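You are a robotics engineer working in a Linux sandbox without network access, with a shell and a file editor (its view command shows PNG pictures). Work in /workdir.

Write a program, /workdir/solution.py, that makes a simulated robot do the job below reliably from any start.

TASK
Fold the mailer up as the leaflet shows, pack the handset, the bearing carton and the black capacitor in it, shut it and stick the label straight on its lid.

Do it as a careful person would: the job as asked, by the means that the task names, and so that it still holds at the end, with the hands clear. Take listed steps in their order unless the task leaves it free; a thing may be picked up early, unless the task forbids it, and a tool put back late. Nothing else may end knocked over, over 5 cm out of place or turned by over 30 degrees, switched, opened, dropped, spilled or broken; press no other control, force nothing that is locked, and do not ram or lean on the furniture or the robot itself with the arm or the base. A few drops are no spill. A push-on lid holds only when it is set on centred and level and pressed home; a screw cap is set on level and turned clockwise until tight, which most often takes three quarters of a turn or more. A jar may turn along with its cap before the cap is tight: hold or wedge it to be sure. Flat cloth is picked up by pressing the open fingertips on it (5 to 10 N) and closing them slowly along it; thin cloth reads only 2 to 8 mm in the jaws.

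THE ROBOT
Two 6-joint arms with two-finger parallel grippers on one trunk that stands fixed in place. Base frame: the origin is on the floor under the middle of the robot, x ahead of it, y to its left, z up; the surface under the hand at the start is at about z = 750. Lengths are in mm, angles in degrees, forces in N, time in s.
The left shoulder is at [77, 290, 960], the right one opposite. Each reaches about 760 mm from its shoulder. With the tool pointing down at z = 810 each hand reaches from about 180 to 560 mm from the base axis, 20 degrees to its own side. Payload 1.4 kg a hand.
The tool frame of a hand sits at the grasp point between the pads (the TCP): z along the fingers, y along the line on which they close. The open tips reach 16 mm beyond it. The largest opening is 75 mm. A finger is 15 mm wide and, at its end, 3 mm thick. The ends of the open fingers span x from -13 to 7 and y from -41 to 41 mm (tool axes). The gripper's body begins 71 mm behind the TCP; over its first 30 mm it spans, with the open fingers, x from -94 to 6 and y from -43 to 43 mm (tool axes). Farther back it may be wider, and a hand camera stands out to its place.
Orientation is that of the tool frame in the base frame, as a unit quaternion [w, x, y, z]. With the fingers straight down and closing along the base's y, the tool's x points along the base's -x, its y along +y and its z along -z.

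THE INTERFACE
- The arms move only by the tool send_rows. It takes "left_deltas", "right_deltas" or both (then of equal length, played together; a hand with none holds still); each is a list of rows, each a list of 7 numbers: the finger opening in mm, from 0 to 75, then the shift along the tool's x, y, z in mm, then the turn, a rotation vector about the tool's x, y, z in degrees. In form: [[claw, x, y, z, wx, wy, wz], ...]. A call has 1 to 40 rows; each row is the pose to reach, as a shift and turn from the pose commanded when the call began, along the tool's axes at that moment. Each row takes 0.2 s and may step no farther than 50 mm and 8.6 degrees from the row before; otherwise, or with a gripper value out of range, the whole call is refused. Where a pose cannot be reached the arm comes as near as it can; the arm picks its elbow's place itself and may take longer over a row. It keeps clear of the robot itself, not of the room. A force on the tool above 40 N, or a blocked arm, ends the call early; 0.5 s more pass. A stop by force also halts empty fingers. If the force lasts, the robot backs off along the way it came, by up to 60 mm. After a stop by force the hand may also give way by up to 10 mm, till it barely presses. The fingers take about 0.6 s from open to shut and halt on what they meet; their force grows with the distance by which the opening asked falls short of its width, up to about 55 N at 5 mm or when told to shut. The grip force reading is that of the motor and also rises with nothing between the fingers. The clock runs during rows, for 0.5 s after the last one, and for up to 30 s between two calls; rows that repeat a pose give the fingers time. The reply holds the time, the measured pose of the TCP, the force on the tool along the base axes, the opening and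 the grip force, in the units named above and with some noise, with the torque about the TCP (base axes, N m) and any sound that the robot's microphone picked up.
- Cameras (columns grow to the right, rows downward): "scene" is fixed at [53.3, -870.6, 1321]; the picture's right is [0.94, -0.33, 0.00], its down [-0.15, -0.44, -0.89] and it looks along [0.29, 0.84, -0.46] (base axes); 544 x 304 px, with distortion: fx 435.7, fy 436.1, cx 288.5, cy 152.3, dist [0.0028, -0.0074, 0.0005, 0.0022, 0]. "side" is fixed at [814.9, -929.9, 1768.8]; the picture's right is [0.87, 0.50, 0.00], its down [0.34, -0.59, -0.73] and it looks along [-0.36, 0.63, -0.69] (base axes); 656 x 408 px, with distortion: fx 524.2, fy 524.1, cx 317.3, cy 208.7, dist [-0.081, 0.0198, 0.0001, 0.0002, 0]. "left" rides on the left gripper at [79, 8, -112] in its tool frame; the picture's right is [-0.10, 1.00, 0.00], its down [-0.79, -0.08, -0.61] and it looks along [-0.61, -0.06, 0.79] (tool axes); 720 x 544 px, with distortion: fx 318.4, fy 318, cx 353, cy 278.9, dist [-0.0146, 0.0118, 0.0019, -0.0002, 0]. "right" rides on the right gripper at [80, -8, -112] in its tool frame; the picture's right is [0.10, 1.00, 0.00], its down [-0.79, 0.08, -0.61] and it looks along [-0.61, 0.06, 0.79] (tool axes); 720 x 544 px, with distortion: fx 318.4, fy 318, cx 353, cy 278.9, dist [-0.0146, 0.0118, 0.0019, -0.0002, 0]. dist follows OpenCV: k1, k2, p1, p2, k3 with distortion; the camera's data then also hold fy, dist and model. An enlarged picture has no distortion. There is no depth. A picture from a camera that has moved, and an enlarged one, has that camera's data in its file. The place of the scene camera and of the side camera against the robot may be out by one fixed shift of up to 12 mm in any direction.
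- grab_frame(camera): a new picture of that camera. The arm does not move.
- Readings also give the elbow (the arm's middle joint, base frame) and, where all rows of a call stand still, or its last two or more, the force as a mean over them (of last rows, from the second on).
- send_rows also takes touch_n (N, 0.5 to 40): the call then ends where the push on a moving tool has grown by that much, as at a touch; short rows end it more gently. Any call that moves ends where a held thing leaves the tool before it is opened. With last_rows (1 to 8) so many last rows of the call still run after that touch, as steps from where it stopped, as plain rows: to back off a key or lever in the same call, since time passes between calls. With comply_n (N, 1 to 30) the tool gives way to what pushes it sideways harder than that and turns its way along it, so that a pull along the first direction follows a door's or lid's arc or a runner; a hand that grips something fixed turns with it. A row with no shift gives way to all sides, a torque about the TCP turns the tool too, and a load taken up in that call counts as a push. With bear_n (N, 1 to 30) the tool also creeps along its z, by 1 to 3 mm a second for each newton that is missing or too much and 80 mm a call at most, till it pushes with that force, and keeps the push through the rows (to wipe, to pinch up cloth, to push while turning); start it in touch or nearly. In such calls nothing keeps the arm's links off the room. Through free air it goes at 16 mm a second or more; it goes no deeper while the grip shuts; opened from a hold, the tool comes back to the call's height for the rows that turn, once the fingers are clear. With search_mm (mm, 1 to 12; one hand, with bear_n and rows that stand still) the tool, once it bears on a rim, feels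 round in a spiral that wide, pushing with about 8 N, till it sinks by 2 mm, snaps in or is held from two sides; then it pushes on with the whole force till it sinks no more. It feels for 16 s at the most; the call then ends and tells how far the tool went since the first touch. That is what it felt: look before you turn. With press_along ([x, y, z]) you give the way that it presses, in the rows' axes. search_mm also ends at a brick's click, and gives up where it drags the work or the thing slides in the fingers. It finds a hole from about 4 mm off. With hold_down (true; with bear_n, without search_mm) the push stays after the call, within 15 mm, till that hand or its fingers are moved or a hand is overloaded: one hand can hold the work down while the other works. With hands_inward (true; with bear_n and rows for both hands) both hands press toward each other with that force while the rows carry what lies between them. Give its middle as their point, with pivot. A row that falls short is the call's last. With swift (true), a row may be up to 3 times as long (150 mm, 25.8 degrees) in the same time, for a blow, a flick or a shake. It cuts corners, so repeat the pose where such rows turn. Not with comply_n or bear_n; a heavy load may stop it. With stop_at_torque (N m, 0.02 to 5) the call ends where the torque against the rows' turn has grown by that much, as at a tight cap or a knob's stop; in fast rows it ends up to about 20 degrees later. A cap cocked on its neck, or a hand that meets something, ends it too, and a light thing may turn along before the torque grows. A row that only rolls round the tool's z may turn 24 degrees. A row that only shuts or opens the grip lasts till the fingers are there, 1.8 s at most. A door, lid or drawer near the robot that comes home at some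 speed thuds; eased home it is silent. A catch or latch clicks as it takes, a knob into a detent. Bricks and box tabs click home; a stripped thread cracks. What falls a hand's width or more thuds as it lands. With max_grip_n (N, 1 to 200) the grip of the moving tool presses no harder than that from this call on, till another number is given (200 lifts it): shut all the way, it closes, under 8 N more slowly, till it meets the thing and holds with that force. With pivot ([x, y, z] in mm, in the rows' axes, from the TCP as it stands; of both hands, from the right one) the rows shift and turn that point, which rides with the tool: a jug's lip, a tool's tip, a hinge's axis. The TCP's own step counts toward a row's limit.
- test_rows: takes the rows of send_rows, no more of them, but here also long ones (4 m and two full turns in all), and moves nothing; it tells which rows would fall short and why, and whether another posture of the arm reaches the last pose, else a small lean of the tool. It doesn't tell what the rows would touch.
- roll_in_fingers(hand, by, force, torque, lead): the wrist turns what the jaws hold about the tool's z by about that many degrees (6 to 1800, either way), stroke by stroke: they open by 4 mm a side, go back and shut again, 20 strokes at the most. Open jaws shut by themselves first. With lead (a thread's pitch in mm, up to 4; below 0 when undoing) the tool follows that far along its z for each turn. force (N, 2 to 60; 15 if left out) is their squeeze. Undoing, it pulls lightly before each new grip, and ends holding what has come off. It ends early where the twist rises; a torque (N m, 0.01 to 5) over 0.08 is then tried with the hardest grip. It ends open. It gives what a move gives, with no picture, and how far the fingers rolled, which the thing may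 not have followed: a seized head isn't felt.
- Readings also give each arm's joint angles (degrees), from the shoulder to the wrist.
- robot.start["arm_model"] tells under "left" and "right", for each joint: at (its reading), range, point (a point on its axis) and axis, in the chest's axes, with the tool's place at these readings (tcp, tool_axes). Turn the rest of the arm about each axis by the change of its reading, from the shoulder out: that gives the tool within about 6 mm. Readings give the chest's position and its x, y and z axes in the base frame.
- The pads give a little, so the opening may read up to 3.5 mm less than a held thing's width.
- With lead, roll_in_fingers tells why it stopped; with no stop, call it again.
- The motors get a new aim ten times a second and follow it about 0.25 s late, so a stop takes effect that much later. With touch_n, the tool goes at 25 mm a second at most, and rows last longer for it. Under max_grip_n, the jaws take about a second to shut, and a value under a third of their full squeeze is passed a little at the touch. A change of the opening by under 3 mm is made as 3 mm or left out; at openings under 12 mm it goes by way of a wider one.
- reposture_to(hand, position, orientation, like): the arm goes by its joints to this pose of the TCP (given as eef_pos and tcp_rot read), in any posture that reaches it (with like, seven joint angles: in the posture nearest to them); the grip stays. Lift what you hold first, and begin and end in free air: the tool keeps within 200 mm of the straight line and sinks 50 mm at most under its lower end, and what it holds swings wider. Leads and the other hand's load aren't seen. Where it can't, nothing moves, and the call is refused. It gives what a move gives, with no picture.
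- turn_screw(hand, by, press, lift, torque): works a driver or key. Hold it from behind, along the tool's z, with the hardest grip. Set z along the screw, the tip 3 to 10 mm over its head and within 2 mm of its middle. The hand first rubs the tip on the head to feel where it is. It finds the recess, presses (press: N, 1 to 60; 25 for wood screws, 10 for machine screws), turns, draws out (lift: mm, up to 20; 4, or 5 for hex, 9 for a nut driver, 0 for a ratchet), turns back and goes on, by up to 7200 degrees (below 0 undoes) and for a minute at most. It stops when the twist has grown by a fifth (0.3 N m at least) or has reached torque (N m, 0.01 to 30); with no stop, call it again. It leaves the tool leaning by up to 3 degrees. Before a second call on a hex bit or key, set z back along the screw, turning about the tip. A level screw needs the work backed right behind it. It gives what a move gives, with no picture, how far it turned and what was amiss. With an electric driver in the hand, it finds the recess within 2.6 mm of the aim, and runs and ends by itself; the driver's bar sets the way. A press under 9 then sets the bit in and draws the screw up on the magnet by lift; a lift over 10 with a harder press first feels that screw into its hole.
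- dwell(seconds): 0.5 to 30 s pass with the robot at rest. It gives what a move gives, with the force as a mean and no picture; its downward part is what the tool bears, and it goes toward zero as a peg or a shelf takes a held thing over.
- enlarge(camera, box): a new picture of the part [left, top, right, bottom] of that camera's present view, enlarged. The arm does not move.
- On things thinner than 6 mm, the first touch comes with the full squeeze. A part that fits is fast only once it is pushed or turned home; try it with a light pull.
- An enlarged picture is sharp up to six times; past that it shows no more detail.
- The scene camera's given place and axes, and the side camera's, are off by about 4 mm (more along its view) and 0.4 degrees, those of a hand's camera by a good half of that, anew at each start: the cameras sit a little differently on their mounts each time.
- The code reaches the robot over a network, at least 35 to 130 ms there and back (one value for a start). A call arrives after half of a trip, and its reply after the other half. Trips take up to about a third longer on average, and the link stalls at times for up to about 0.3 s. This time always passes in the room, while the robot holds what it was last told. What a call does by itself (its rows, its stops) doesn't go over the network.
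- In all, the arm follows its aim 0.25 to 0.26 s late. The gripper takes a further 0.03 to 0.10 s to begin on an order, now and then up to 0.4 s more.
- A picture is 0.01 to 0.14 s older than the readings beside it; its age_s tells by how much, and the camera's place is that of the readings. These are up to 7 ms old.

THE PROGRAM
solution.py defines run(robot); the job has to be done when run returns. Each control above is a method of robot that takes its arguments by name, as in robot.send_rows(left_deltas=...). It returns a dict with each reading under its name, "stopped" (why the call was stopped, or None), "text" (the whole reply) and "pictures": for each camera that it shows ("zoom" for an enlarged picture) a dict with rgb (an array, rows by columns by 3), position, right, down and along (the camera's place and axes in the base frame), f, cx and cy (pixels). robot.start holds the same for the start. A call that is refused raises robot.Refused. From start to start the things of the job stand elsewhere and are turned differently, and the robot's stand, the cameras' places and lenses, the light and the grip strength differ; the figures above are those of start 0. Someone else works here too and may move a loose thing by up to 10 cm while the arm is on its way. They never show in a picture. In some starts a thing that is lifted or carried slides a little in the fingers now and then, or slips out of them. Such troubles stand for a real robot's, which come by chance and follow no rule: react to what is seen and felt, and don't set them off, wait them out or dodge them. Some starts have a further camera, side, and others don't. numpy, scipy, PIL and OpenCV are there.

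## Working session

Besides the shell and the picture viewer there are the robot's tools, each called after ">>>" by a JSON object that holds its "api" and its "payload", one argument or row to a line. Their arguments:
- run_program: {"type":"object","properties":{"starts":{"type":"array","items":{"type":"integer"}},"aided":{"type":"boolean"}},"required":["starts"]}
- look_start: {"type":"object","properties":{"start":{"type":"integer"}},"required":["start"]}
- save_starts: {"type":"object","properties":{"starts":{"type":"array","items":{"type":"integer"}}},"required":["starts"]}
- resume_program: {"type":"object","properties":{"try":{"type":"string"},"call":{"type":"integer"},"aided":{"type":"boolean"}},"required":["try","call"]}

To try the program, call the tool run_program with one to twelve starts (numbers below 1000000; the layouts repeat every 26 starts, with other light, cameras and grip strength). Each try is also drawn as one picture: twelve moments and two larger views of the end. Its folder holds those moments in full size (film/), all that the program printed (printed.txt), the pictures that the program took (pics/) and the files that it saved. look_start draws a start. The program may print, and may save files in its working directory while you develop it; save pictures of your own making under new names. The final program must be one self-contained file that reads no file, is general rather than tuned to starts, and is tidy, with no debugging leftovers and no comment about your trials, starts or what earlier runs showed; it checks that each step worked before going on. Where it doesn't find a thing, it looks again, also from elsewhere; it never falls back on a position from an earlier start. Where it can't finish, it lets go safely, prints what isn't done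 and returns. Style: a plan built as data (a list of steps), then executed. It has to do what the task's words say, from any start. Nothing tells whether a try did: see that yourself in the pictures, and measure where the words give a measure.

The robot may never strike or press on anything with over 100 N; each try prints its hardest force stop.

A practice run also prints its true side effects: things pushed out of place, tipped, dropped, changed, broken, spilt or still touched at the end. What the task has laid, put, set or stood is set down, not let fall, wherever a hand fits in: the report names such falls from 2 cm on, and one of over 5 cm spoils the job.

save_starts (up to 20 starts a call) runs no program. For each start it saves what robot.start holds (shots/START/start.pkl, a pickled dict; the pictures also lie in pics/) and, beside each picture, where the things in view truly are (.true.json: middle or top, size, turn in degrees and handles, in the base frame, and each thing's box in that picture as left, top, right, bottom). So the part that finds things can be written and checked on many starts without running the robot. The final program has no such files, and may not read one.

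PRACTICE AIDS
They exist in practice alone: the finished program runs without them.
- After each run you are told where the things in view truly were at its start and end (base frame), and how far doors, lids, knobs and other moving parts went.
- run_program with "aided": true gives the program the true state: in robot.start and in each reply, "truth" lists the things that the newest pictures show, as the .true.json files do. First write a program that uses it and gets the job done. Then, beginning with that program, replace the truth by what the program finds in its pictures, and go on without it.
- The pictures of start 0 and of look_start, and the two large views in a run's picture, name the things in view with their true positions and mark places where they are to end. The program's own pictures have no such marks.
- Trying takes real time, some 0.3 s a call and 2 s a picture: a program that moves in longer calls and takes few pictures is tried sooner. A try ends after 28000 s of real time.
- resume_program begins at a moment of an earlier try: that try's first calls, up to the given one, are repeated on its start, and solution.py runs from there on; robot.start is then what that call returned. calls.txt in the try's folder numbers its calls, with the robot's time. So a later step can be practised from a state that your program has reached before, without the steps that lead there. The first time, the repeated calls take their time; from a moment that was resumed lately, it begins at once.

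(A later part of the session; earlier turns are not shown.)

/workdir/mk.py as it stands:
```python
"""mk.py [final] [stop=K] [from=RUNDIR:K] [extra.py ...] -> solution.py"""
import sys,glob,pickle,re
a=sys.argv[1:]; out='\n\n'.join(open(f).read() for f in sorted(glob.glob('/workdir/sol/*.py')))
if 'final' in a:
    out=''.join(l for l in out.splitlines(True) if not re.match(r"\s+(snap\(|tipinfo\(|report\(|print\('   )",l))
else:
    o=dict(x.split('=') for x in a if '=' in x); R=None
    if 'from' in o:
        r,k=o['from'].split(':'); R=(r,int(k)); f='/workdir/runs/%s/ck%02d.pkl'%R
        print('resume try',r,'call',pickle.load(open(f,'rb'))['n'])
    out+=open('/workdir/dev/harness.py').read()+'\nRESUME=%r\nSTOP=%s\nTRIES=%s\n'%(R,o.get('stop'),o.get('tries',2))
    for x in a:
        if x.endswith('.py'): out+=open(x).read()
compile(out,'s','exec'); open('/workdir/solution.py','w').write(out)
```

```bash
cd /workdir && python3 mk.py final && cp solution.py solution.final && mkdir -p sol_bak_113 && cp sol/* sol_bak_113/ && cp solution.py sol_bak_113/ && sync && wc solution.py && grep -n "snap\|tipinfo\|report(\|print(\|open(\|pickle\|truth" solution.py; python3 -m pyflakes solution.py 2>&1 | head; sed -n 1,30p solution.py; cat sol/90_plan.py
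```

```text
  2871  16958 136434 solution.py
2288:def footprint(name, T):
2374:        points = footprint(name, T)[:, :2]
2399:    return [name for name, T in cell.items.items() if area.query(footprint(name, T)[:, :2])[0].min() < 15]
2408:    return apply(inv(cell.mailer.floor), footprint(name, cell.items[name]))[:, :2]
2853:            print(f'Trying to {stage.job}: {trouble}')
2865:            print('Not done: ' + '; '.join(later.job for later in PLAN[number:]) + '.')
2868:        print('The mailer is folded, packed, shut and labelled.')
python3.13: No module named pyflakes
"""Fold the mailer, pack it, shut it and label it.

The arms are first calibrated against the flat blank. Every crease is then folded well past
its place, so that it springs back to where it belongs and no hand has to hold it there.
Lengths are in mm, angles in degrees, forces in N; a pose is a 4 x 4 matrix in the base frame.
"""
import re
from collections import namedtuple
from contextlib import suppress
from copy import copy
from functools import lru_cache, partial
from itertools import product

import cv2
import numpy as np
from scipy.ndimage import map_coordinates
from scipy.optimize import least_squares
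from scipy.spatial import ConvexHull, cKDTree
from scipy.spatial.transform import Rotation


class Trouble(Exception):
    """A step did not work."""


class OutOfReach(Trouble):
    """The robot would not make a move."""


class Slip(Trouble):
# ---------------------------------------------------------------------------- the plan

Stage = namedtuple('Stage', 'job done creases steps')      # creases: those that a mishap in this stage may leave anywhere


def bent(*limits):
    """The check that creases, each followed by its least angle, are folded."""
    return lambda cell: all(cell.mailer.angles[crease] > least for crease, least in zip(limits[::2], limits[1::2]))


def side_stages(side, place):
    holder, back_ear, front_ear = OTHER[side], f'{side} back ear', f'{side} front ear'
    return [Stage(f'fold the {side} ears in', bent(back_ear, UPRIGHT, front_ear, UPRIGHT), ['back', back_ear, front_ear],
                  [(hold_box, holder), (shift_box, holder, place), (square_back_wall, side), (fold_back_ear, side),
                   (fold_front_ear, side)]),
            Stage(f'roll the {side} wall over its ears', lambda cell: rolled_in(cell, side),
                  ['back', f'{side} outer', f'{side} top', f'{side} inner'],
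                  [(hold_box, holder), (square_back_wall, side), (roll_side, side)])]


def packing_stage(name):
    return Stage(f'pack the {name}', lambda cell: packed(cell, name) and not still_to_slide(cell, name), [],
                 [(park, 'right'), (put_in, name), (slide_over, name)])


PLAN = [
    Stage('find the mailer, the items and the label', lambda cell: cell.label is not None, None,
          [(find_mailer,), (calibrate_arms,), (survey,)]),
    Stage('clear the space', lambda cell: not in_the_way(cell), [], [(clear_space,)]),
    Stage('lift the lid off the board', bent('back', 15), ['front', 'back', 'left wing'],
          [(slide_to_edge,), (clear_space,), (tip_blank,), (take_wing,), (bend_front_wall,), (carry_blank,), (bend_back_wall,)]),
    Stage('fold the back wall up', bent('back', UPRIGHT), ['back', 'lid', 'left wing'], [(retake_wing,), (raise_back_wall,)]),
    Stage('fold the front wall up', bent('front', UPRIGHT), ['front'], [(raise_front_wall,)]),
    *side_stages('left', work_place),
    Stage('let the box go', lambda cell: not cell.pinches('right'), [], [(release_box, 'right')]),
    *side_stages('right', place_off_feeder),
    Stage('draw the box to where it is packed', lambda cell: off_place(place_of(cell.mailer), packing_place(cell)) < 60, [],
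          [(hold_box, 'left'), (shift_box, 'left', packing_place), (release_box, 'left')]),
    *map(packing_stage, PLACES),
    Stage('fold the tuck and the right wing in', bent('tuck', FLAPS['tuck'][2], 'right wing', FLAPS['right wing'][2]),
          ['lid', 'tuck', 'right wing'],
          [(look_at_box,), (hold_lid, 'left', 'left wing'), (fold_flap, 'right', 'tuck'), (fold_flap, 'right', 'right wing'),
           (release_lid, 'left')]),
    Stage('fold the left wing in', bent('left wing', FLAPS['left wing'][2]), ['lid', 'tuck', 'left wing'],
          [(hold_lid, 'right', 'tuck'), (fold_flap, 'left', 'left wing'), (release_lid, 'right')]),
    Stage('shut the lid', bent('lid', SHUT - 4), ['lid', 'tuck'], [(shut_lid,), (press_lid,)]),
    Stage('peel the label off its feeder', lambda cell: cell.label_grip is not None, [], [(peel_label,)]),
    Stage('stick the label on the lid', lambda cell: cell.labelled, [], [(lay_label,), (stick_label,), (smooth_label,)]),
    Stage('leave the lid shut', bent('lid', SHUT - 4), ['lid'], [(shut_lid,), (press_lid,)]),
]


# ---------------------------------------------------------------------------- carrying it out

ATTEMPTS = 5


def free_hand(cell, hand):
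    """Stop pressing, let go and draw back."""
    arm = cell.arms[hand]
    insist(cell, hand, arm.tool(), ZERO, 60)
    if arm.tip()[2] < BOARD_Z + 15:
        with suppress(Trouble):
            insist(cell, hand, raised(arm.target(), 9), ZERO, 40)
    if arm.tip()[2] < BOARD_Z + 100 or cell.pinches(hand) or cell.touches(hand, 40):
        cell.grip(hand, min(75, arm.width + 14))
        for distance in (70, 35):
            with suppress(Trouble):
                return insist(cell, hand, backed(arm.target(), distance), ZERO, 60)


def recover(cell, creases):
    """After a mishap: free the hands, the working one first, but for one that holds the label; see how the mailer lies now."""
    hands = [hand for hand in (cell.working, OTHER[cell.working]) if hand == 'left' or cell.label_grip is None]
    for hand in hands:
        free_hand(cell, hand)
    if creases is None:
        return
    cell.mailer = cell.mailer.level()
    for height in (30, 110):
        with suppress(Trouble):
            for hand in hands:
                watch(cell, hand, height)
            cell.look(hands, dict.fromkeys(creases, 22), (30, 30, 0.3, 0.2, 0.2, 12))
            return cell.look(hands, dict.fromkeys(creases, 5))
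    raise Trouble('the mailer is not to be seen')


def perform(cell, action, *arguments):
    action(cell, *arguments)


def carry_out(cell, stage):
    """Take a stage's steps and check its result; after a mishap, look again and try anew."""
    for _ in range(ATTEMPTS):
        try:
            for step in stage.steps:
                perform(cell, *step)
            if stage.done(cell):
                return True
            raise Trouble('the result is not as it should be')
        except (Trouble, cell.robot.Refused) as trouble:
            print(f'Trying to {stage.job}: {trouble}')
        with suppress(Trouble, cell.robot.Refused):
            recover(cell, stage.creases)
            if stage.done(cell):
                return True
    return False


def run(robot):
    cell = Cell(robot)
    for number, stage in enumerate(PLAN):
        if not carry_out(cell, stage):
            print('Not done: ' + '; '.join(later.job for later in PLAN[number:]) + '.')
            break
    else:
        print('The mailer is folded, packed, shut and labelled.')
    for hand, action in product(HANDS, (free_hand, park)):
        with suppress(Trouble, robot.Refused):
            action(cell, hand)
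```

>>> {"api": "run_program", "payload": {
  "starts": [402,403,404,405,406,407,408,409,410,411,412,413]
}}

```text
start 402: the program ran to its end; ended at 1128 s after 1279 calls; force stops 0; side effects: none; picture: runs/113_start402/film.png
truly, at the start (base frame, mm): mailer middle [468.0, -72.0, 763.0], turned -161.0 degrees; handset middle [482.0, 153.0, 770.0], turned 61.0 degrees; mailer inside top [469.0, -76.0, 764.0], turned -161.0 degrees; bearing carton middle [261.0, 174.0, 770.0], turned 91.0 degrees; black capacitor middle [294.0, 61.0, 771.0], turned -172.0 degrees; label middle [427.0, -460.0, 837.0], turned -90.0 degrees; mailer right back ear middle [394.0, -188.0, 763.0], turned to 0.0 degrees (shut 90.0, open 0.0); mailer right inner wall middle [295.0, -133.0, 763.0], turned to -0.0 degrees (shut 90.0, open 0.0); mailer right wall top middle [326.0, -122.0, 763.0], turned to -0.0 degrees (shut 90.0, open 0.0); mailer right lid wing middle [431.0, -270.0, 763.0], turned to 0.0 degrees (shut 90.0, open 0.0); mailer right outer wall middle [358.0, -111.0, 763.0], turned to 0.0 degrees (shut 90.0, open 0.0); mailer right front ear middle [338.0, -27.0, 763.0], turned to -0.0 degrees (shut 90.0, open 0.0); packing board middle [469.0, -140.0, 756.0], turned -90.0 degrees; mailer back wall middle [497.0, -154.0, 763.0], turned to -0.0 degrees (shut 90.0, open 0.0); mailer lid middle [525.0, -235.0, 763.0], turned to -0.0 degrees (shut 90.0, open 0.0); mailer front wall middle [439.0, 10.0, 763.0], turned to 0.0 degrees (shut 90.0, open 0.0)
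truly, at the end (base frame, mm): mailer middle [443.0, -52.0, 763.0], turned -93.0 degrees; handset middle [447.0, -49.0, 772.0], turned 85.0 degrees; mailer inside top [447.0, -52.0, 764.0], turned -93.0 degrees; bearing carton middle [437.0, -97.0, 772.0], turned -178.0 degrees; black capacitor middle [447.0, -7.0, 773.0], turned 168.0 degrees; label middle [439.0, -72.0, 824.0], turned -93.0 degrees; label feeder middle [460.0, -460.0, 799.0], turned -90.0 degrees; mailer right wall top middle [439.0, -135.0, 825.0], turned to 88.3 degrees (shut 90.0, open 0.0); mailer right front ear middle [407.0, -134.0, 793.0], turned to 89.5 degrees (shut 90.0, open 0.0); mailer right outer wall middle [438.0, -138.0, 794.0], turned to 89.6 degrees (shut 90.0, open 0.0); mailer right inner wall middle [439.0, -133.0, 795.0], turned to 91.4 degrees (shut 90.0, open 0.0); mailer right lid wing middle [439.0, -129.0, 800.0], turned to 89.4 degrees (shut 90.0, open 0.0); mailer right back ear middle [469.0, -137.0, 792.0], turned to 89.5 degrees (shut 90.0, open 0.0); mailer left wall top middle [448.0, 32.0, 825.0], turned to 87.6 degrees (shut 90.0, open 0.0); mailer left front ear middle [416.0, 33.0, 793.0], turned to 89.5 degrees (shut 90.0, open 0.0); packing board middle [469.0, -140.0, 756.0], turned -90.0 degrees
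truly, parts that move: mailer right back ear turns from 90 (shut) to 0 (open) degrees: 0 at the start, -3.2 to 154.3 on the way, 89.5 at the end; mailer right inner wall turns from 90 (shut) to 0 (open) degrees: -0 at the start, -0 to 108.3 on the way, 91.4 at the end; mailer right wall top turns from 90 (shut) to 0 (open) degrees: -0 at the start, -0 to 103.4 on the way, 88.3 at the end; mailer right lid wing turns from 90 (shut) to 0 (open) degrees: 0 at the start, 0 to 154.4 on the way, 89.4 at the end; mailer right outer wall turns from 90 (shut) to 0 (open) degrees: 0 at the start, 0 to 90.4 on the way, 89.6 at the end; mailer right front ear turns from 90 (shut) to 0 (open) degrees: -0 at the start, -1 to 152.6 on the way, 89.5 at the end; mailer back wall turns from 90 (shut) to 0 (open) degrees: -0 at the start, -1.3 to 130.2 on the way, 90.7 at the end; mailer lid turns from 90 (shut) to 0 (open) degrees: -0 at the start, -1.9 to 91.5 on the way, 91.5 at the end
The mailer is folded, packed, shut and labelled.

start 403: the program ran to its end; ended at 1130 s after 1285 calls; force stops 0; side effects: none; picture: runs/113_start403/film.png
truly, at the start (base frame, mm): mailer middle [387.0, -40.0, 763.0], turned -90.0 degrees; handset middle [440.0, 227.0, 770.0], turned -10.0 degrees; mailer inside top [391.0, -40.0, 764.0], turned -90.0 degrees; bearing carton middle [280.0, 280.0, 770.0], turned 50.0 degrees; black capacitor middle [284.0, 148.0, 771.0], turned 138.0 degrees; label middle [427.0, -360.0, 837.0], turned -90.0 degrees; mailer right front ear middle [302.0, -148.0, 763.0], turned to -0.0 degrees (shut 90.0, open 0.0); mailer right outer wall middle [387.0, -157.0, 763.0], turned to 0.0 degrees (shut 90.0, open 0.0); mailer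 front wall middle [300.0, -40.0, 763.0], turned to 0.0 degrees (shut 90.0, open 0.0); mailer right wall top middle [387.0, -190.0, 763.0], turned to -0.0 degrees (shut 90.0, open 0.0); mailer left front ear middle [302.0, 68.0, 763.0], turned to -0.0 degrees (shut 90.0, open 0.0); mailer right inner wall middle [387.0, -223.0, 763.0], turned to -0.0 degrees (shut 90.0, open 0.0); mailer left wall top middle [387.0, 110.0, 763.0], turned to -0.0 degrees (shut 90.0, open 0.0); mailer right back ear middle [472.0, -148.0, 763.0], turned to 0.0 degrees (shut 90.0, open 0.0); mailer left outer wall middle [387.0, 77.0, 763.0], turned to 0.0 degrees (shut 90.0, open 0.0); mailer left inner wall middle [387.0, 143.0, 763.0], turned to -0.0 degrees (shut 90.0, open 0.0)
truly, at the end (base frame, mm): mailer middle [410.0, 26.0, 763.0], turned -82.0 degrees; handset middle [407.0, 29.0, 772.0], turned 98.0 degrees; mailer inside top [414.0, 26.0, 764.0], turned -82.0 degrees; bearing carton middle [412.0, -19.0, 772.0], turned 106.0 degrees; black capacitor middle [391.0, 72.0, 773.0], turned -178.0 degrees; label middle [412.0, 7.0, 824.0], turned -82.0 degrees; label feeder middle [460.0, -360.0, 799.0], turned -90.0 degrees; mailer left wall top middle [398.0, 108.0, 825.0], turned to 87.9 degrees (shut 90.0, open 0.0); mailer left outer wall middle [398.0, 111.0, 794.0], turned to 89.6 degrees (shut 90.0, open 0.0); mailer left front ear middle [367.0, 104.0, 793.0], turned to 89.5 degrees (shut 90.0, open 0.0); mailer left inner wall middle [399.0, 106.0, 795.0], turned to 91.4 degrees (shut 90.0, open 0.0); mailer left lid wing middle [399.0, 101.0, 800.0], turned to 93.8 degrees (shut 90.0, open 0.0); mailer left back ear middle [429.0, 113.0, 792.0], turned to 89.5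 degrees (shut 90.0, open 0.0); mailer right wall top middle [422.0, -57.0, 825.0], turned to 88.2 degrees (shut 90.0, open 0.0); mailer right front ear middle [391.0, -62.0, 793.0], turned to 89.5 degrees (shut 90.0, open 0.0); mailer right outer wall middle [423.0, -60.0, 794.0], turned to 89.6 degrees (shut 90.0, open 0.0)
truly, parts that move: mailer right front ear turns from 90 (shut) to 0 (open) degrees: -0 at the start, -1 to 149.8 on the way, 89.5 at the end; mailer right outer wall turns from 90 (shut) to 0 (open) degrees: 0 at the start, 0 to 90.4 on the way, 89.6 at the end; mailer front wall turns from 90 (shut) to 0 (open) degrees: 0 at the start, -5.3 to 143.6 on the way, 89.4 at the end; mailer right wall top turns from 90 (shut) to 0 (open) degrees: -0 at the start, -0 to 102.7 on the way, 88.2 at the end; mailer left front ear turns from 90 (shut) to 0 (open) degrees: -0 at the start, -6.4 to 151.3 on the way, 89.5 at the end; mailer right inner wall turns from 90 (shut) to 0 (open) degrees: -0 at the start, -0 to 101.7 on the way, 91.5 at the end; mailer left wall top turns from 90 (shut) to 0 (open) degrees: -0 at the start, -0 to 100.6 on the way, 87.9 at the end; mailer right back ear turns from 90 (shut) to 0 (open) degrees: 0 at the start, -3.6 to 155.8 on the way, 89.5 at the end
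Trying to pack the bearing carton: the item does not get down to its place
The mailer is folded, packed, shut and labelled.

start 404: the program ran to its end; ended at 1058 s after 1213 calls; force stops 0; side effects: none; picture: runs/113_start404/film.png
truly, at the start (base frame, mm): mailer middle [437.0, 10.0, 763.0], turned -90.0 degrees; handset middle [478.0, 259.0, 770.0], turned -87.0 degrees; mailer inside top [441.0, 10.0, 764.0], turned -90.0 degrees; bearing carton middle [455.0, 382.0, 770.0], turned 52.0 degrees; black capacitor middle [354.0, 382.0, 771.0], turned 125.0 degrees; label middle [477.0, -310.0, 837.0], turned -90.0 degrees; mailer left front ear middle [352.0, 118.0, 763.0], turned to -0.0 degrees (shut 90.0, open 0.0); mailer left inner wall middle [437.0, 193.0, 763.0], turned to -0.0 degrees (shut 90.0, open 0.0); mailer left wall top middle [437.0, 160.0, 763.0], turned to -0.0 degrees (shut 90.0, open 0.0); mailer left outer wall middle [437.0, 127.0, 763.0], turned to 0.0 degrees (shut 90.0, open 0.0); label feeder middle [510.0, -310.0, 799.0], turned -90.0 degrees; mailer front wall middle [350.0, 10.0, 763.0], turned to 0.0 degrees (shut 90.0, open 0.0); mailer left back ear middle [522.0, 118.0, 763.0], turned to 0.0 degrees (shut 90.0, open 0.0); mailer right inner wall middle [437.0, -173.0, 763.0], turned to -0.0 degrees (shut 90.0, open 0.0); mailer right wall top middle [437.0, -140.0, 763.0], turned to -0.0 degrees (shut 90.0, open 0.0); mailer right front ear middle [352.0, -98.0, 763.0], turned to -0.0 degrees (shut 90.0, open 0.0)
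truly, at the end (base frame, mm): mailer middle [411.0, 4.0, 763.0], turned -90.0 degrees; handset middle [411.0, 7.0, 772.0], turned -90.0 degrees; mailer inside top [415.0, 4.0, 764.0], turned -90.0 degrees; bearing carton middle [408.0, -40.0, 772.0], turned 96.0 degrees; black capacitor middle [408.0, 50.0, 773.0], turned 173.0 degrees; label middle [406.0, -17.0, 824.0], turned -90.0 degrees; label feeder middle [510.0, -310.0, 799.0], turned -90.0 degrees; mailer left wall top middle [412.0, 88.0, 825.0], turned to 87.6 degrees (shut 90.0, open 0.0); mailer right wall top middle [411.0, -80.0, 825.0], turned to 87.9 degrees (shut 90.0, open 0.0); mailer left front ear middle [380.0, 88.0, 793.0], turned to 89.5 degrees (shut 90.0, open 0.0); mailer right front ear middle [380.0, -79.0, 793.0], turned to 89.5 degrees (shut 90.0, open 0.0); mailer left outer wall middle [412.0, 90.0, 794.0], turned to 89.6 degrees (shut 90.0, open 0.0); mailer right outer wall middle [411.0, -82.0, 794.0], turned to 89.6 degrees (shut 90.0, open 0.0); mailer left inner wall middle [412.0, 85.0, 795.0], turned to 91.7 degrees (shut 90.0, open 0.0); mailer left lid wing middle [412.0, 80.0, 800.0], turned to 93.5 degrees (shut 90.0, open 0.0); mailer right inner wall middle [411.0, -77.0, 795.0], turned to 91.8 degrees (shut 90.0, open 0.0)
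truly, parts that move: mailer left front ear turns from 90 (shut) to 0 (open) degrees: -0 at the start, -6.4 to 152.6 on the way, 89.5 at the end; mailer left inner wall turns from 90 (shut) to 0 (open) degrees: -0 at the start, -0 to 106.8 on the way, 91.7 at the end; mailer left wall top turns from 90 (shut) to 0 (open) degrees: -0 at the start, -0 to 102.6 on the way, 87.6 at the end; mailer left outer wall turns from 90 (shut) to 0 (open) degrees: 0 at the start, -0.1 to 90.4 on the way, 89.6 at the end; mailer front wall turns from 90 (shut) to 0 (open) degrees: 0 at the start, -6.3 to 143.2 on the way, 89.4 at the end; mailer left back ear turns from 90 (shut) to 0 (open) degrees: 0 at the start, -14.5 to 157.6 on the way, 89.5 at the end; mailer right inner wall turns from 90 (shut) to 0 (open) degrees: -0 at the start, -0 to 106.4 on the way, 91.8 at the end; mailer right wall top turns from 90 (shut) to 0 (open) degrees: -0 at the start, -0 to 100.7 on the way, 87.9 at the end
The mailer is folded, packed, shut and labelled.

start 405: the program ran to its end; ended at 1035 s after 1220 calls; force stops 0; side effects: none; picture: runs/113_start405/film.png
truly, at the start (base frame, mm): mailer middle [387.0, -40.0, 763.0], turned -90.0 degrees; handset middle [304.0, 232.0, 770.0], turned 105.0 degrees; mailer inside top [391.0, -40.0, 764.0], turned -90.0 degrees; bearing carton middle [451.0, 298.0, 770.0], turned -87.0 degrees; black capacitor middle [283.0, 326.0, 771.0], turned 129.0 degrees; label middle [427.0, -360.0, 837.0], turned -90.0 degrees; mailer right front ear middle [302.0, -148.0, 763.0], turned to -0.0 degrees (shut 90.0, open 0.0); mailer front wall middle [300.0, -40.0, 763.0], turned to 0.0 degrees (shut 90.0, open 0.0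); mailer right outer wall middle [387.0, -157.0, 763.0], turned to 0.0 degrees (shut 90.0, open 0.0); mailer right wall top middle [387.0, -190.0, 763.0], turned to -0.0 degrees (shut 90.0, open 0.0); mailer right inner wall middle [387.0, -223.0, 763.0], turned to -0.0 degrees (shut 90.0, open 0.0); mailer right back ear middle [472.0, -148.0, 763.0], turned to 0.0 degrees (shut 90.0, open 0.0); mailer back wall middle [474.0, -40.0, 763.0], turned to -0.0 degrees (shut 90.0, open 0.0); mailer left front ear middle [302.0, 68.0, 763.0], turned to -0.0 degrees (shut 90.0, open 0.0); packing board middle [469.0, -40.0, 756.0], turned -90.0 degrees; mailer left inner wall middle [387.0, 143.0, 763.0], turned to -0.0 degrees (shut 90.0, open 0.0)
truly, at the end (base frame, mm): mailer middle [434.0, 26.0, 763.0], turned -90.0 degrees; handset middle [438.0, 29.0, 772.0], turned 90.0 degrees; mailer inside top [438.0, 26.0, 764.0], turned -90.0 degrees; bearing carton middle [436.0, -19.0, 772.0], turned -82.0 degrees; black capacitor middle [435.0, 73.0, 773.0], turned 169.0 degrees; label middle [433.0, 6.0, 824.0], turned -90.0 degrees; label feeder middle [460.0, -360.0, 799.0], turned -90.0 degrees; mailer left wall top middle [434.0, 109.0, 825.0], turned to 87.5 degrees (shut 90.0, open 0.0); mailer left front ear middle [402.0, 109.0, 793.0], turned to 89.5 degrees (shut 90.0, open 0.0); mailer left outer wall middle [434.0, 112.0, 794.0], turned to 89.6 degrees (shut 90.0, open 0.0); mailer left inner wall middle [434.0, 107.0, 795.0], turned to 91.9 degrees (shut 90.0, open 0.0); mailer left lid wing middle [434.0, 102.0, 800.0], turned to 91.8 degrees (shut 90.0, open 0.0); mailer left back ear middle [465.0, 109.0, 792.0], turned to 89.5 degrees (shut 90.0,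 open 0.0); mailer right wall top middle [435.0, -58.0, 825.0], turned to 87.8 degrees (shut 90.0, open 0.0); mailer right front ear middle [403.0, -58.0, 793.0], turned to 89.5 degrees (shut 90.0, open 0.0); mailer right outer wall middle [435.0, -60.0, 794.0], turned to 89.6 degrees (shut 90.0, open 0.0)
truly, parts that move: mailer right front ear turns from 90 (shut) to 0 (open) degrees: -0 at the start, -1.4 to 148.7 on the way, 89.5 at the end; mailer front wall turns from 90 (shut) to 0 (open) degrees: 0 at the start, -5.5 to 143.1 on the way, 89.4 at the end; mailer right outer wall turns from 90 (shut) to 0 (open) degrees: 0 at the start, 0 to 90.4 on the way, 89.6 at the end; mailer right wall top turns from 90 (shut) to 0 (open) degrees: -0 at the start, -0 to 100.9 on the way, 87.8 at the end; mailer right inner wall turns from 90 (shut) to 0 (open) degrees: -0 at the start, -0 to 107.9 on the way, 91.9 at the end; mailer right back ear turns from 90 (shut) to 0 (open) degrees: 0 at the start, -1.3 to 158.4 on the way, 89.5 at the end; mailer back wall turns from 90 (shut) to 0 (open) degrees: -0 at the start, -1.3 to 132.4 on the way, 90.9 at the end; mailer left front ear turns from 90 (shut) to 0 (open) degrees: -0 at the start, -6.3 to 154.8 on the way, 89.5 at the end
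The mailer is folded, packed, shut and labelled.

start 406: the program ran to its end; ended at 1019 s after 1204 calls; force stops 0; side effects: none; picture: runs/113_start406/film.png
truly, at the start (base frame, mm): mailer middle [387.0, -40.0, 763.0], turned -90.0 degrees; handset middle [330.0, 334.0, 770.0], turned -56.0 degrees; mailer inside top [391.0, -40.0, 764.0], turned -90.0 degrees; bearing carton middle [475.0, 218.0, 770.0], turned 87.0 degrees; black capacitor middle [490.0, 286.0, 771.0], turned 67.0 degrees; label middle [427.0, -360.0, 837.0], turned -90.0 degrees; label feeder middle [460.0, -360.0, 799.0], turned -90.0 degrees; mailer right inner wall middle [387.0, -223.0, 763.0], turned to -0.0 degrees (shut 90.0, open 0.0); mailer right wall top middle [387.0, -190.0, 763.0], turned to -0.0 degrees (shut 90.0, open 0.0); mailer right front ear middle [302.0, -148.0, 763.0], turned to -0.0 degrees (shut 90.0, open 0.0); mailer right outer wall middle [387.0, -157.0, 763.0], turned to 0.0 degrees (shut 90.0, open 0.0); mailer right back ear middle [472.0, -148.0, 763.0], turned to 0.0 degrees (shut 90.0, open 0.0)
truly, at the end (base frame, mm): mailer middle [423.0, 26.0, 763.0], turned -89.0 degrees; handset middle [430.0, 26.0, 772.0], turned -89.0 degrees; mailer inside top [427.0, 26.0, 764.0], turned -89.0 degrees; bearing carton middle [424.0, -25.0, 772.0], turned -172.0 degrees; black capacitor middle [422.0, 72.0, 773.0], turned -5.0 degrees; label middle [422.0, 4.0, 824.0], turned -90.0 degrees; label feeder middle [460.0, -360.0, 799.0], turned -90.0 degrees; mailer left wall top middle [422.0, 109.0, 825.0], turned to 87.5 degrees (shut 90.0, open 0.0); mailer left front ear middle [390.0, 109.0, 793.0], turned to 89.5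 degrees (shut 90.0, open 0.0); mailer left outer wall middle [422.0, 112.0, 794.0], turned to 89.6 degrees (shut 90.0, open 0.0); mailer left inner wall middle [422.0, 106.0, 795.0], turned to 91.9 degrees (shut 90.0, open 0.0); mailer left lid wing middle [422.0, 102.0, 800.0], turned to 92.8 degrees (shut 90.0, open 0.0); mailer left back ear middle [453.0, 110.0, 792.0], turned to 89.5 degrees (shut 90.0, open 0.0); mailer right wall top middle [425.0, -58.0, 825.0], turned to 88.1 degrees (shut 90.0, open 0.0); mailer right front ear middle [393.0, -59.0, 793.0], turned to 89.5 degrees (shut 90.0, open 0.0); mailer right outer wall middle [425.0, -60.0, 794.0], turned to 89.6 degrees (shut 90.0, open 0.0)
truly, parts that move: mailer right inner wall turns from 90 (shut) to 0 (open) degrees: -0 at the start, -0 to 107.7 on the way, 91.6 at the end; mailer right wall top turns from 90 (shut) to 0 (open) degrees: -0 at the start, -0 to 100.9 on the way, 88.1 at the end; mailer right front ear turns from 90 (shut) to 0 (open) degrees: -0 at the start, -1.3 to 153.9 on the way, 89.5 at the end; mailer right outer wall turns from 90 (shut) to 0 (open) degrees: 0 at the start, 0 to 90.4 on the way, 89.6 at the end; mailer right back ear turns from 90 (shut) to 0 (open) degrees: 0 at the start, -2.5 to 156.1 on the way, 89.5 at the end; mailer right lid wing turns from 90 (shut) to 0 (open) degrees: 0 at the start, -0.3 to 153.1 on the way, 89.2 at the end; mailer front wall turns from 90 (shut) to 0 (open) degrees: 0 at the start, -5.1 to 142.5 on the way, 89.4 at the end; mailer back wall turns from 90 (shut) to 0 (open) degrees: -0 at the start, -1.1 to 135 on the way, 90.9 at the end
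Trying to clear the space: stopped in row 4 (left hand): the held thing left the tool; the commanded pose is now the measured one
The mailer is folded, packed, shut and labelled.

start 407: the program ran to its end; ended at 1065 s after 1213 calls; force stops 0; side effects: none; picture: runs/113_start407/film.png
truly, at the start (base frame, mm): mailer middle [387.0, 10.0, 763.0], turned -90.0 degrees; handset middle [431.0, 287.0, 770.0], turned 3.0 degrees; mailer inside top [391.0, 10.0, 764.0], turned -90.0 degrees; bearing carton middle [259.0, 199.0, 770.0], turned -111.0 degrees; black capacitor middle [473.0, 187.0, 771.0], turned -180.0 degrees; label middle [427.0, -310.0, 837.0], turned -90.0 degrees; mailer left inner wall middle [387.0, 193.0, 763.0], turned to -0.0 degrees (shut 90.0, open 0.0); mailer left wall top middle [387.0, 160.0, 763.0], turned to -0.0 degrees (shut 90.0, open 0.0); mailer left front ear middle [302.0, 118.0, 763.0], turned to -0.0 degrees (shut 90.0, open 0.0); mailer left outer wall middle [387.0, 127.0, 763.0], turned to 0.0 degrees (shut 90.0, open 0.0); mailer left back ear middle [472.0, 118.0, 763.0], turned to 0.0 degrees (shut 90.0, open 0.0); label feeder middle [460.0, -310.0, 799.0], turned -90.0 degrees; mailer front wall middle [300.0, 10.0, 763.0], turned to 0.0 degrees (shut 90.0, open 0.0); mailer back wall middle [474.0, 10.0, 763.0], turned to -0.0 degrees (shut 90.0, open 0.0); packing board middle [469.0, 10.0, 756.0], turned -90.0 degrees; mailer left lid wing middle [561.0, 111.0, 763.0], turned to 0.0 degrees (shut 90.0, open 0.0)
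truly, at the end (base frame, mm): mailer middle [420.0, 3.0, 763.0], turned -90.0 degrees; handset middle [420.0, 8.0, 772.0], turned 91.0 degrees; mailer inside top [424.0, 3.0, 764.0], turned -90.0 degrees; bearing carton middle [418.0, -41.0, 772.0], turned -83.0 degrees; black capacitor middle [416.0, 51.0, 773.0], turned 167.0 degrees; label middle [417.0, -20.0, 824.0], turned -91.0 degrees; label feeder middle [460.0, -310.0, 799.0], turned -90.0 degrees; mailer right wall top middle [420.0, -81.0, 825.0], turned to 87.5 degrees (shut 90.0, open 0.0); mailer left wall top middle [419.0, 87.0, 825.0], turned to 87.0 degrees (shut 90.0, open 0.0); mailer left front ear middle [388.0, 86.0, 793.0], turned to 89.5 degrees (shut 90.0, open 0.0); mailer right outer wall middle [420.0, -83.0, 794.0], turned to 89.6 degrees (shut 90.0, open 0.0); mailer left outer wall middle [419.0, 89.0, 794.0], turned to 89.6 degrees (shut 90.0, open 0.0); mailer right inner wall middle [420.0, -78.0, 795.0], turned to 92.2 degrees (shut 90.0, open 0.0); mailer right lid wing middle [420.0, -75.0, 800.0], turned to 88.7 degrees (shut 90.0, open 0.0); mailer left inner wall middle [419.0, 84.0, 795.0], turned to 92.4 degrees (shut 90.0, open 0.0); mailer left lid wing middle [419.0, 80.0, 800.0], turned to 92.4 degrees (shut 90.0, open 0.0)
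truly, parts that move: mailer left inner wall turns from 90 (shut) to 0 (open) degrees: -0 at the start, -0 to 107.5 on the way, 92.4 at the end; mailer left wall top turns from 90 (shut) to 0 (open) degrees: -0 at the start, -0 to 101.9 on the way, 87 at the end; mailer left front ear turns from 90 (shut) to 0 (open) degrees: -0 at the start, -7.9 to 149.6 on the way, 89.5 at the end; mailer left outer wall turns from 90 (shut) to 0 (open) degrees: 0 at the start, -0.4 to 90.4 on the way, 89.6 at the end; mailer left back ear turns from 90 (shut) to 0 (open) degrees: 0 at the start, -14.5 to 144.8 on the way, 89.5 at the end; mailer front wall turns from 90 (shut) to 0 (open) degrees: 0 at the start, -5.9 to 144.7 on the way, 89.4 at the end; mailer back wall turns from 90 (shut) to 0 (open) degrees: -0 at the start, -1 to 135.3 on the way, 90.9 at the end; mailer left lid wing turns from 90 (shut) to 0 (open) degrees: 0 at the start, -13.8 to 161.8 on the way, 92.4 at the end
The mailer is folded, packed, shut and labelled.

start 408: the program ran to its end; ended at 1045 s after 1255 calls; force stops 0; side effects: none; picture: runs/113_start408/film.png
truly, at the start (base frame, mm): mailer middle [387.0, 10.0, 763.0], turned -90.0 degrees; handset middle [479.0, 260.0, 770.0], turned -55.0 degrees; mailer inside top [391.0, 10.0, 764.0], turned -90.0 degrees; bearing carton middle [272.0, 365.0, 770.0], turned 15.0 degrees; black capacitor middle [281.0, 225.0, 771.0], turned 5.0 degrees; label middle [427.0, -310.0, 837.0], turned -90.0 degrees; mailer front wall middle [300.0, 10.0, 763.0], turned to 0.0 degrees (shut 90.0, open 0.0); mailer right front ear middle [302.0, -98.0, 763.0], turned to -0.0 degrees (shut 90.0, open 0.0); mailer left inner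 wall middle [387.0, 193.0, 763.0], turned to -0.0 degrees (shut 90.0, open 0.0); mailer left wall top middle [387.0, 160.0, 763.0], turned to -0.0 degrees (shut 90.0, open 0.0); mailer left front ear middle [302.0, 118.0, 763.0], turned to -0.0 degrees (shut 90.0, open 0.0); mailer right outer wall middle [387.0, -107.0, 763.0], turned to 0.0 degrees (shut 90.0, open 0.0); mailer left outer wall middle [387.0, 127.0, 763.0], turned to 0.0 degrees (shut 90.0, open 0.0); mailer right wall top middle [387.0, -140.0, 763.0], turned to -0.0 degrees (shut 90.0, open 0.0); mailer right inner wall middle [387.0, -173.0, 763.0], turned to -0.0 degrees (shut 90.0, open 0.0); mailer back wall middle [474.0, 10.0, 763.0], turned to -0.0 degrees (shut 90.0, open 0.0)
truly, at the end (base frame, mm): mailer middle [428.0, 1.0, 763.0], turned -91.0 degrees; handset middle [424.0, 5.0, 772.0], turned -92.0 degrees; mailer inside top [432.0, 1.0, 764.0], turned -91.0 degrees; bearing carton middle [420.0, -44.0, 772.0], turned -85.0 degrees; black capacitor middle [417.0, 51.0, 773.0], turned 173.0 degrees; label middle [427.0, -22.0, 825.0], turned -91.0 degrees; label feeder middle [460.0, -310.0, 799.0], turned -90.0 degrees; mailer left wall top middle [429.0, 85.0, 825.0], turned to 88.0 degrees (shut 90.0, open 0.0); mailer right wall top middle [427.0, -82.0, 825.0], turned to 87.5 degrees (shut 90.0, open 0.0); mailer left front ear middle [398.0, 86.0, 793.0], turned to 89.5 degrees (shut 90.0, open 0.0); mailer right front ear middle [395.0, -82.0, 793.0], turned to 89.5 degrees (shut 90.0, open 0.0); mailer left outer wall middle [430.0, 87.0, 794.0], turned to 89.6 degrees (shut 90.0, open 0.0); mailer right outer wall middle [427.0, -85.0, 794.0], turned to 89.6 degrees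 (shut 90.0, open 0.0); mailer left inner wall middle [429.0, 82.0, 795.0], turned to 91.3 degrees (shut 90.0, open 0.0); mailer right inner wall middle [427.0, -80.0, 795.0], turned to 92.2 degrees (shut 90.0, open 0.0); mailer right lid wing middle [427.0, -77.0, 800.0], turned to 88.7 degrees (shut 90.0, open 0.0)
truly, parts that move: mailer front wall turns from 90 (shut) to 0 (open) degrees: 0 at the start, -6.3 to 143.7 on the way, 89.4 at the end; mailer right front ear turns from 90 (shut) to 0 (open) degrees: -0 at the start, -1 to 149.7 on the way, 89.5 at the end; mailer left inner wall turns from 90 (shut) to 0 (open) degrees: -0 at the start, -0 to 107.8 on the way, 91.3 at the end; mailer left wall top turns from 90 (shut) to 0 (open) degrees: -0 at the start, -0 to 102.3 on the way, 88 at the end; mailer left front ear turns from 90 (shut) to 0 (open) degrees: -0 at the start, -6.4 to 153.1 on the way, 89.5 at the end; mailer right outer wall turns from 90 (shut) to 0 (open) degrees: 0 at the start, 0 to 90.4 on the way, 89.6 at the end; mailer left outer wall turns from 90 (shut) to 0 (open) degrees: 0 at the start, -0.3 to 90.4 on the way, 89.6 at the end; mailer right wall top turns from 90 (shut) to 0 (open) degrees: -0 at the start, -0 to 103.5 on the way, 87.5 at the end
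The mailer is folded, packed, shut and labelled.

start 409: the program ran to its end; ended at 1087 s after 1218 calls; force stops 0; side effects: none; picture: runs/113_start409/film.png
truly, at the start (base frame, mm): mailer middle [437.0, -90.0, 763.0], turned -90.0 degrees; handset middle [433.0, 202.0, 770.0], turned -135.0 degrees; mailer inside top [441.0, -90.0, 764.0], turned -90.0 degrees; bearing carton middle [314.0, 151.0, 770.0], turned -101.0 degrees; black capacitor middle [448.0, 286.0, 771.0], turned -33.0 degrees; label middle [477.0, -410.0, 837.0], turned -90.0 degrees; mailer front wall middle [350.0, -90.0, 763.0], turned to 0.0 degrees (shut 90.0, open 0.0); mailer right front ear middle [352.0, -198.0, 763.0], turned to -0.0 degrees (shut 90.0, open 0.0); mailer left front ear middle [352.0, 18.0, 763.0], turned to -0.0 degrees (shut 90.0, open 0.0); mailer right outer wall middle [437.0, -207.0, 763.0], turned to 0.0 degrees (shut 90.0, open 0.0); mailer right wall top middle [437.0, -240.0, 763.0], turned to -0.0 degrees (shut 90.0, open 0.0); mailer right inner wall middle [437.0, -273.0, 763.0], turned to -0.0 degrees (shut 90.0, open 0.0); mailer left outer wall middle [437.0, 27.0, 763.0], turned to 0.0 degrees (shut 90.0, open 0.0); mailer back wall middle [524.0, -90.0, 763.0], turned to -0.0 degrees (shut 90.0, open 0.0); packing board middle [519.0, -90.0, 756.0], turned -90.0 degrees; mailer left wall top middle [437.0, 60.0, 763.0], turned to -0.0 degrees (shut 90.0, open 0.0)
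truly, at the end (base frame, mm): mailer middle [435.0, -31.0, 763.0], turned -91.0 degrees; handset middle [436.0, -27.0, 772.0], turned -91.0 degrees; mailer inside top [439.0, -31.0, 764.0], turned -91.0 degrees; bearing carton middle [434.0, -75.0, 772.0], turned 5.0 degrees; black capacitor middle [442.0, 15.0, 773.0], turned -8.0 degrees; label middle [435.0, -54.0, 824.0], turned -91.0 degrees; label feeder middle [510.0, -410.0, 799.0], turned -90.0 degrees; mailer right wall top middle [434.0, -115.0, 825.0], turned to 87.7 degrees (shut 90.0, open 0.0); mailer right front ear middle [402.0, -114.0, 793.0], turned to 89.5 degrees (shut 90.0, open 0.0); mailer right outer wall middle [434.0, -117.0, 794.0], turned to 89.6 degrees (shut 90.0, open 0.0); mailer right inner wall middle [434.0, -112.0, 795.0], turned to 91.9 degrees (shut 90.0, open 0.0); mailer right lid wing middle [434.0, -109.0, 800.0], turned to 89.2 degrees (shut 90.0, open 0.0); mailer right back ear middle [465.0, -115.0, 792.0], turned to 89.5 degrees (shut 90.0, open 0.0); mailer left wall top middle [437.0, 52.0, 825.0], turned to 87.9 degrees (shut 90.0, open 0.0); mailer left front ear middle [405.0, 53.0, 793.0], turned to 89.5 degrees (shut 90.0, open 0.0); mailer left outer wall middle [437.0, 55.0, 794.0], turned to 89.6 degrees (shut 90.0, open 0.0)
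truly, parts that move: mailer front wall turns from 90 (shut) to 0 (open) degrees: 0 at the start, -6.4 to 144.5 on the way, 89.4 at the end; mailer right front ear turns from 90 (shut) to 0 (open) degrees: -0 at the start, -1.6 to 153.1 on the way, 89.5 at the end; mailer left front ear turns from 90 (shut) to 0 (open) degrees: -0 at the start, -7.3 to 151.8 on the way, 89.5 at the end; mailer right outer wall turns from 90 (shut) to 0 (open) degrees: 0 at the start, 0 to 90.4 on the way, 89.6 at the end; mailer right wall top turns from 90 (shut) to 0 (open) degrees: -0 at the start, -0 to 100.6 on the way, 87.7 at the end; mailer right inner wall turns from 90 (shut) to 0 (open) degrees: -0 at the start, -0 to 101.1 on the way, 91.9 at the end; mailer left outer wall turns from 90 (shut) to 0 (open) degrees: 0 at the start, -0.3 to 90.4 on the way, 89.6 at the end; mailer back wall turns from 90 (shut) to 0 (open) degrees: -0 at the start, -0 to 133.6 on the way, 90.7 at the end
Trying to roll the left wall over its ears: the left hand has no room for its work
The mailer is folded, packed, shut and labelled.

start 410: the program ran to its end; ended at 1144 s after 1286 calls; force stops 0; side effects: none; picture: runs/113_start410/film.png
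truly, at the start (base frame, mm): mailer middle [396.0, -135.0, 763.0], turned -63.0 degrees; handset middle [462.0, 212.0, 770.0], turned 5.0 degrees; mailer inside top [400.0, -133.0, 764.0], turned -63.0 degrees; bearing carton middle [319.0, 127.0, 770.0], turned 109.0 degrees; black capacitor middle [275.0, 238.0, 771.0], turned 3.0 degrees; label middle [427.0, -460.0, 837.0], turned -90.0 degrees; mailer front wall middle [319.0, -174.0, 763.0], turned to 0.0 degrees (shut 90.0, open 0.0); mailer left inner wall middle [313.0, 29.0, 763.0], turned to -0.0 degrees (shut 90.0, open 0.0); mailer left front ear middle [271.0, -77.0, 763.0], turned to -0.0 degrees (shut 90.0, open 0.0); mailer left wall top middle [328.0, -1.0, 763.0], turned to -0.0 degrees (shut 90.0, open 0.0); mailer left outer wall middle [343.0, -30.0, 763.0], turned to 0.0 degrees (shut 90.0, open 0.0); mailer right front ear middle [369.0, -270.0, 763.0], turned to -0.0 degrees (shut 90.0, open 0.0); mailer right outer wall middle [449.0, -239.0, 763.0], turned to 0.0 degrees (shut 90.0, open 0.0); mailer left back ear middle [423.0, 0.0, 763.0], turned to 0.0 degrees (shut 90.0, open 0.0); packing board middle [469.0, -140.0, 756.0], turned -90.0 degrees; mailer back wall middle [474.0, -96.0, 763.0], turned to -0.0 degrees (shut 90.0, open 0.0)
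truly, at the end (base frame, mm): mailer middle [433.0, -54.0, 763.0], turned -96.0 degrees; handset middle [432.0, -52.0, 772.0], turned 84.0 degrees; mailer inside top [437.0, -54.0, 764.0], turned -96.0 degrees; bearing carton middle [427.0, -99.0, 772.0], turned 180.0 degrees; black capacitor middle [440.0, -7.0, 773.0], turned -13.0 degrees; label middle [426.0, -75.0, 825.0], turned -96.0 degrees; label feeder middle [460.0, -460.0, 799.0], turned -90.0 degrees; mailer right wall top middle [425.0, -137.0, 825.0], turned to 87.8 degrees (shut 90.0, open 0.0); mailer right front ear middle [394.0, -134.0, 793.0], turned to 89.5 degrees (shut 90.0, open 0.0); mailer right outer wall middle [425.0, -139.0, 794.0], turned to 89.6 degrees (shut 90.0, open 0.0); mailer right inner wall middle [425.0, -134.0, 795.0], turned to 91.8 degrees (shut 90.0, open 0.0); mailer right lid wing middle [425.0, -131.0, 800.0], turned to 89.1 degrees (shut 90.0, open 0.0); mailer right back ear middle [456.0, -140.0, 792.0], turned to 89.5 degrees (shut 90.0, open 0.0); mailer left wall top middle [442.0, 30.0, 825.0], turned to 87.9 degrees (shut 90.0, open 0.0); mailer left front ear middle [411.0, 33.0, 793.0], turned to 89.5 degrees (shut 90.0, open 0.0); mailer left outer wall middle [442.0, 32.0, 794.0], turned to 89.6 degrees (shut 90.0, open 0.0)
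truly, parts that move: mailer front wall turns from 90 (shut) to 0 (open) degrees: 0 at the start, -4.9 to 143.4 on the way, 89.7 at the end; mailer left inner wall turns from 90 (shut) to 0 (open) degrees: -0 at the start, -0 to 107.7 on the way, 91.5 at the end; mailer left front ear turns from 90 (shut) to 0 (open) degrees: -0 at the start, -6.4 to 156.5 on the way, 89.5 at the end; mailer left wall top turns from 90 (shut) to 0 (open) degrees: -0 at the start, -0 to 96.9 on the way, 87.9 at the end; mailer left outer wall turns from 90 (shut) to 0 (open) degrees: 0 at the start, -0.5 to 90.4 on the way, 89.6 at the end; mailer right front ear turns from 90 (shut) to 0 (open) degrees: -0 at the start, -1.2 to 153.3 on the way, 89.5 at the end; mailer right outer wall turns from 90 (shut) to 0 (open) degrees: 0 at the start, 0 to 90.4 on the way, 89.6 at the end; mailer left back ear turns from 90 (shut) to 0 (open) degrees: 0 at the start, -12.4 to 151.7 on the way, 89.5 at the end
The mailer is folded, packed, shut and labelled.

start 411: the program ran to its end; ended at 1022 s after 1155 calls; force stops 0; side effects: none; picture: runs/113_start411/film.png
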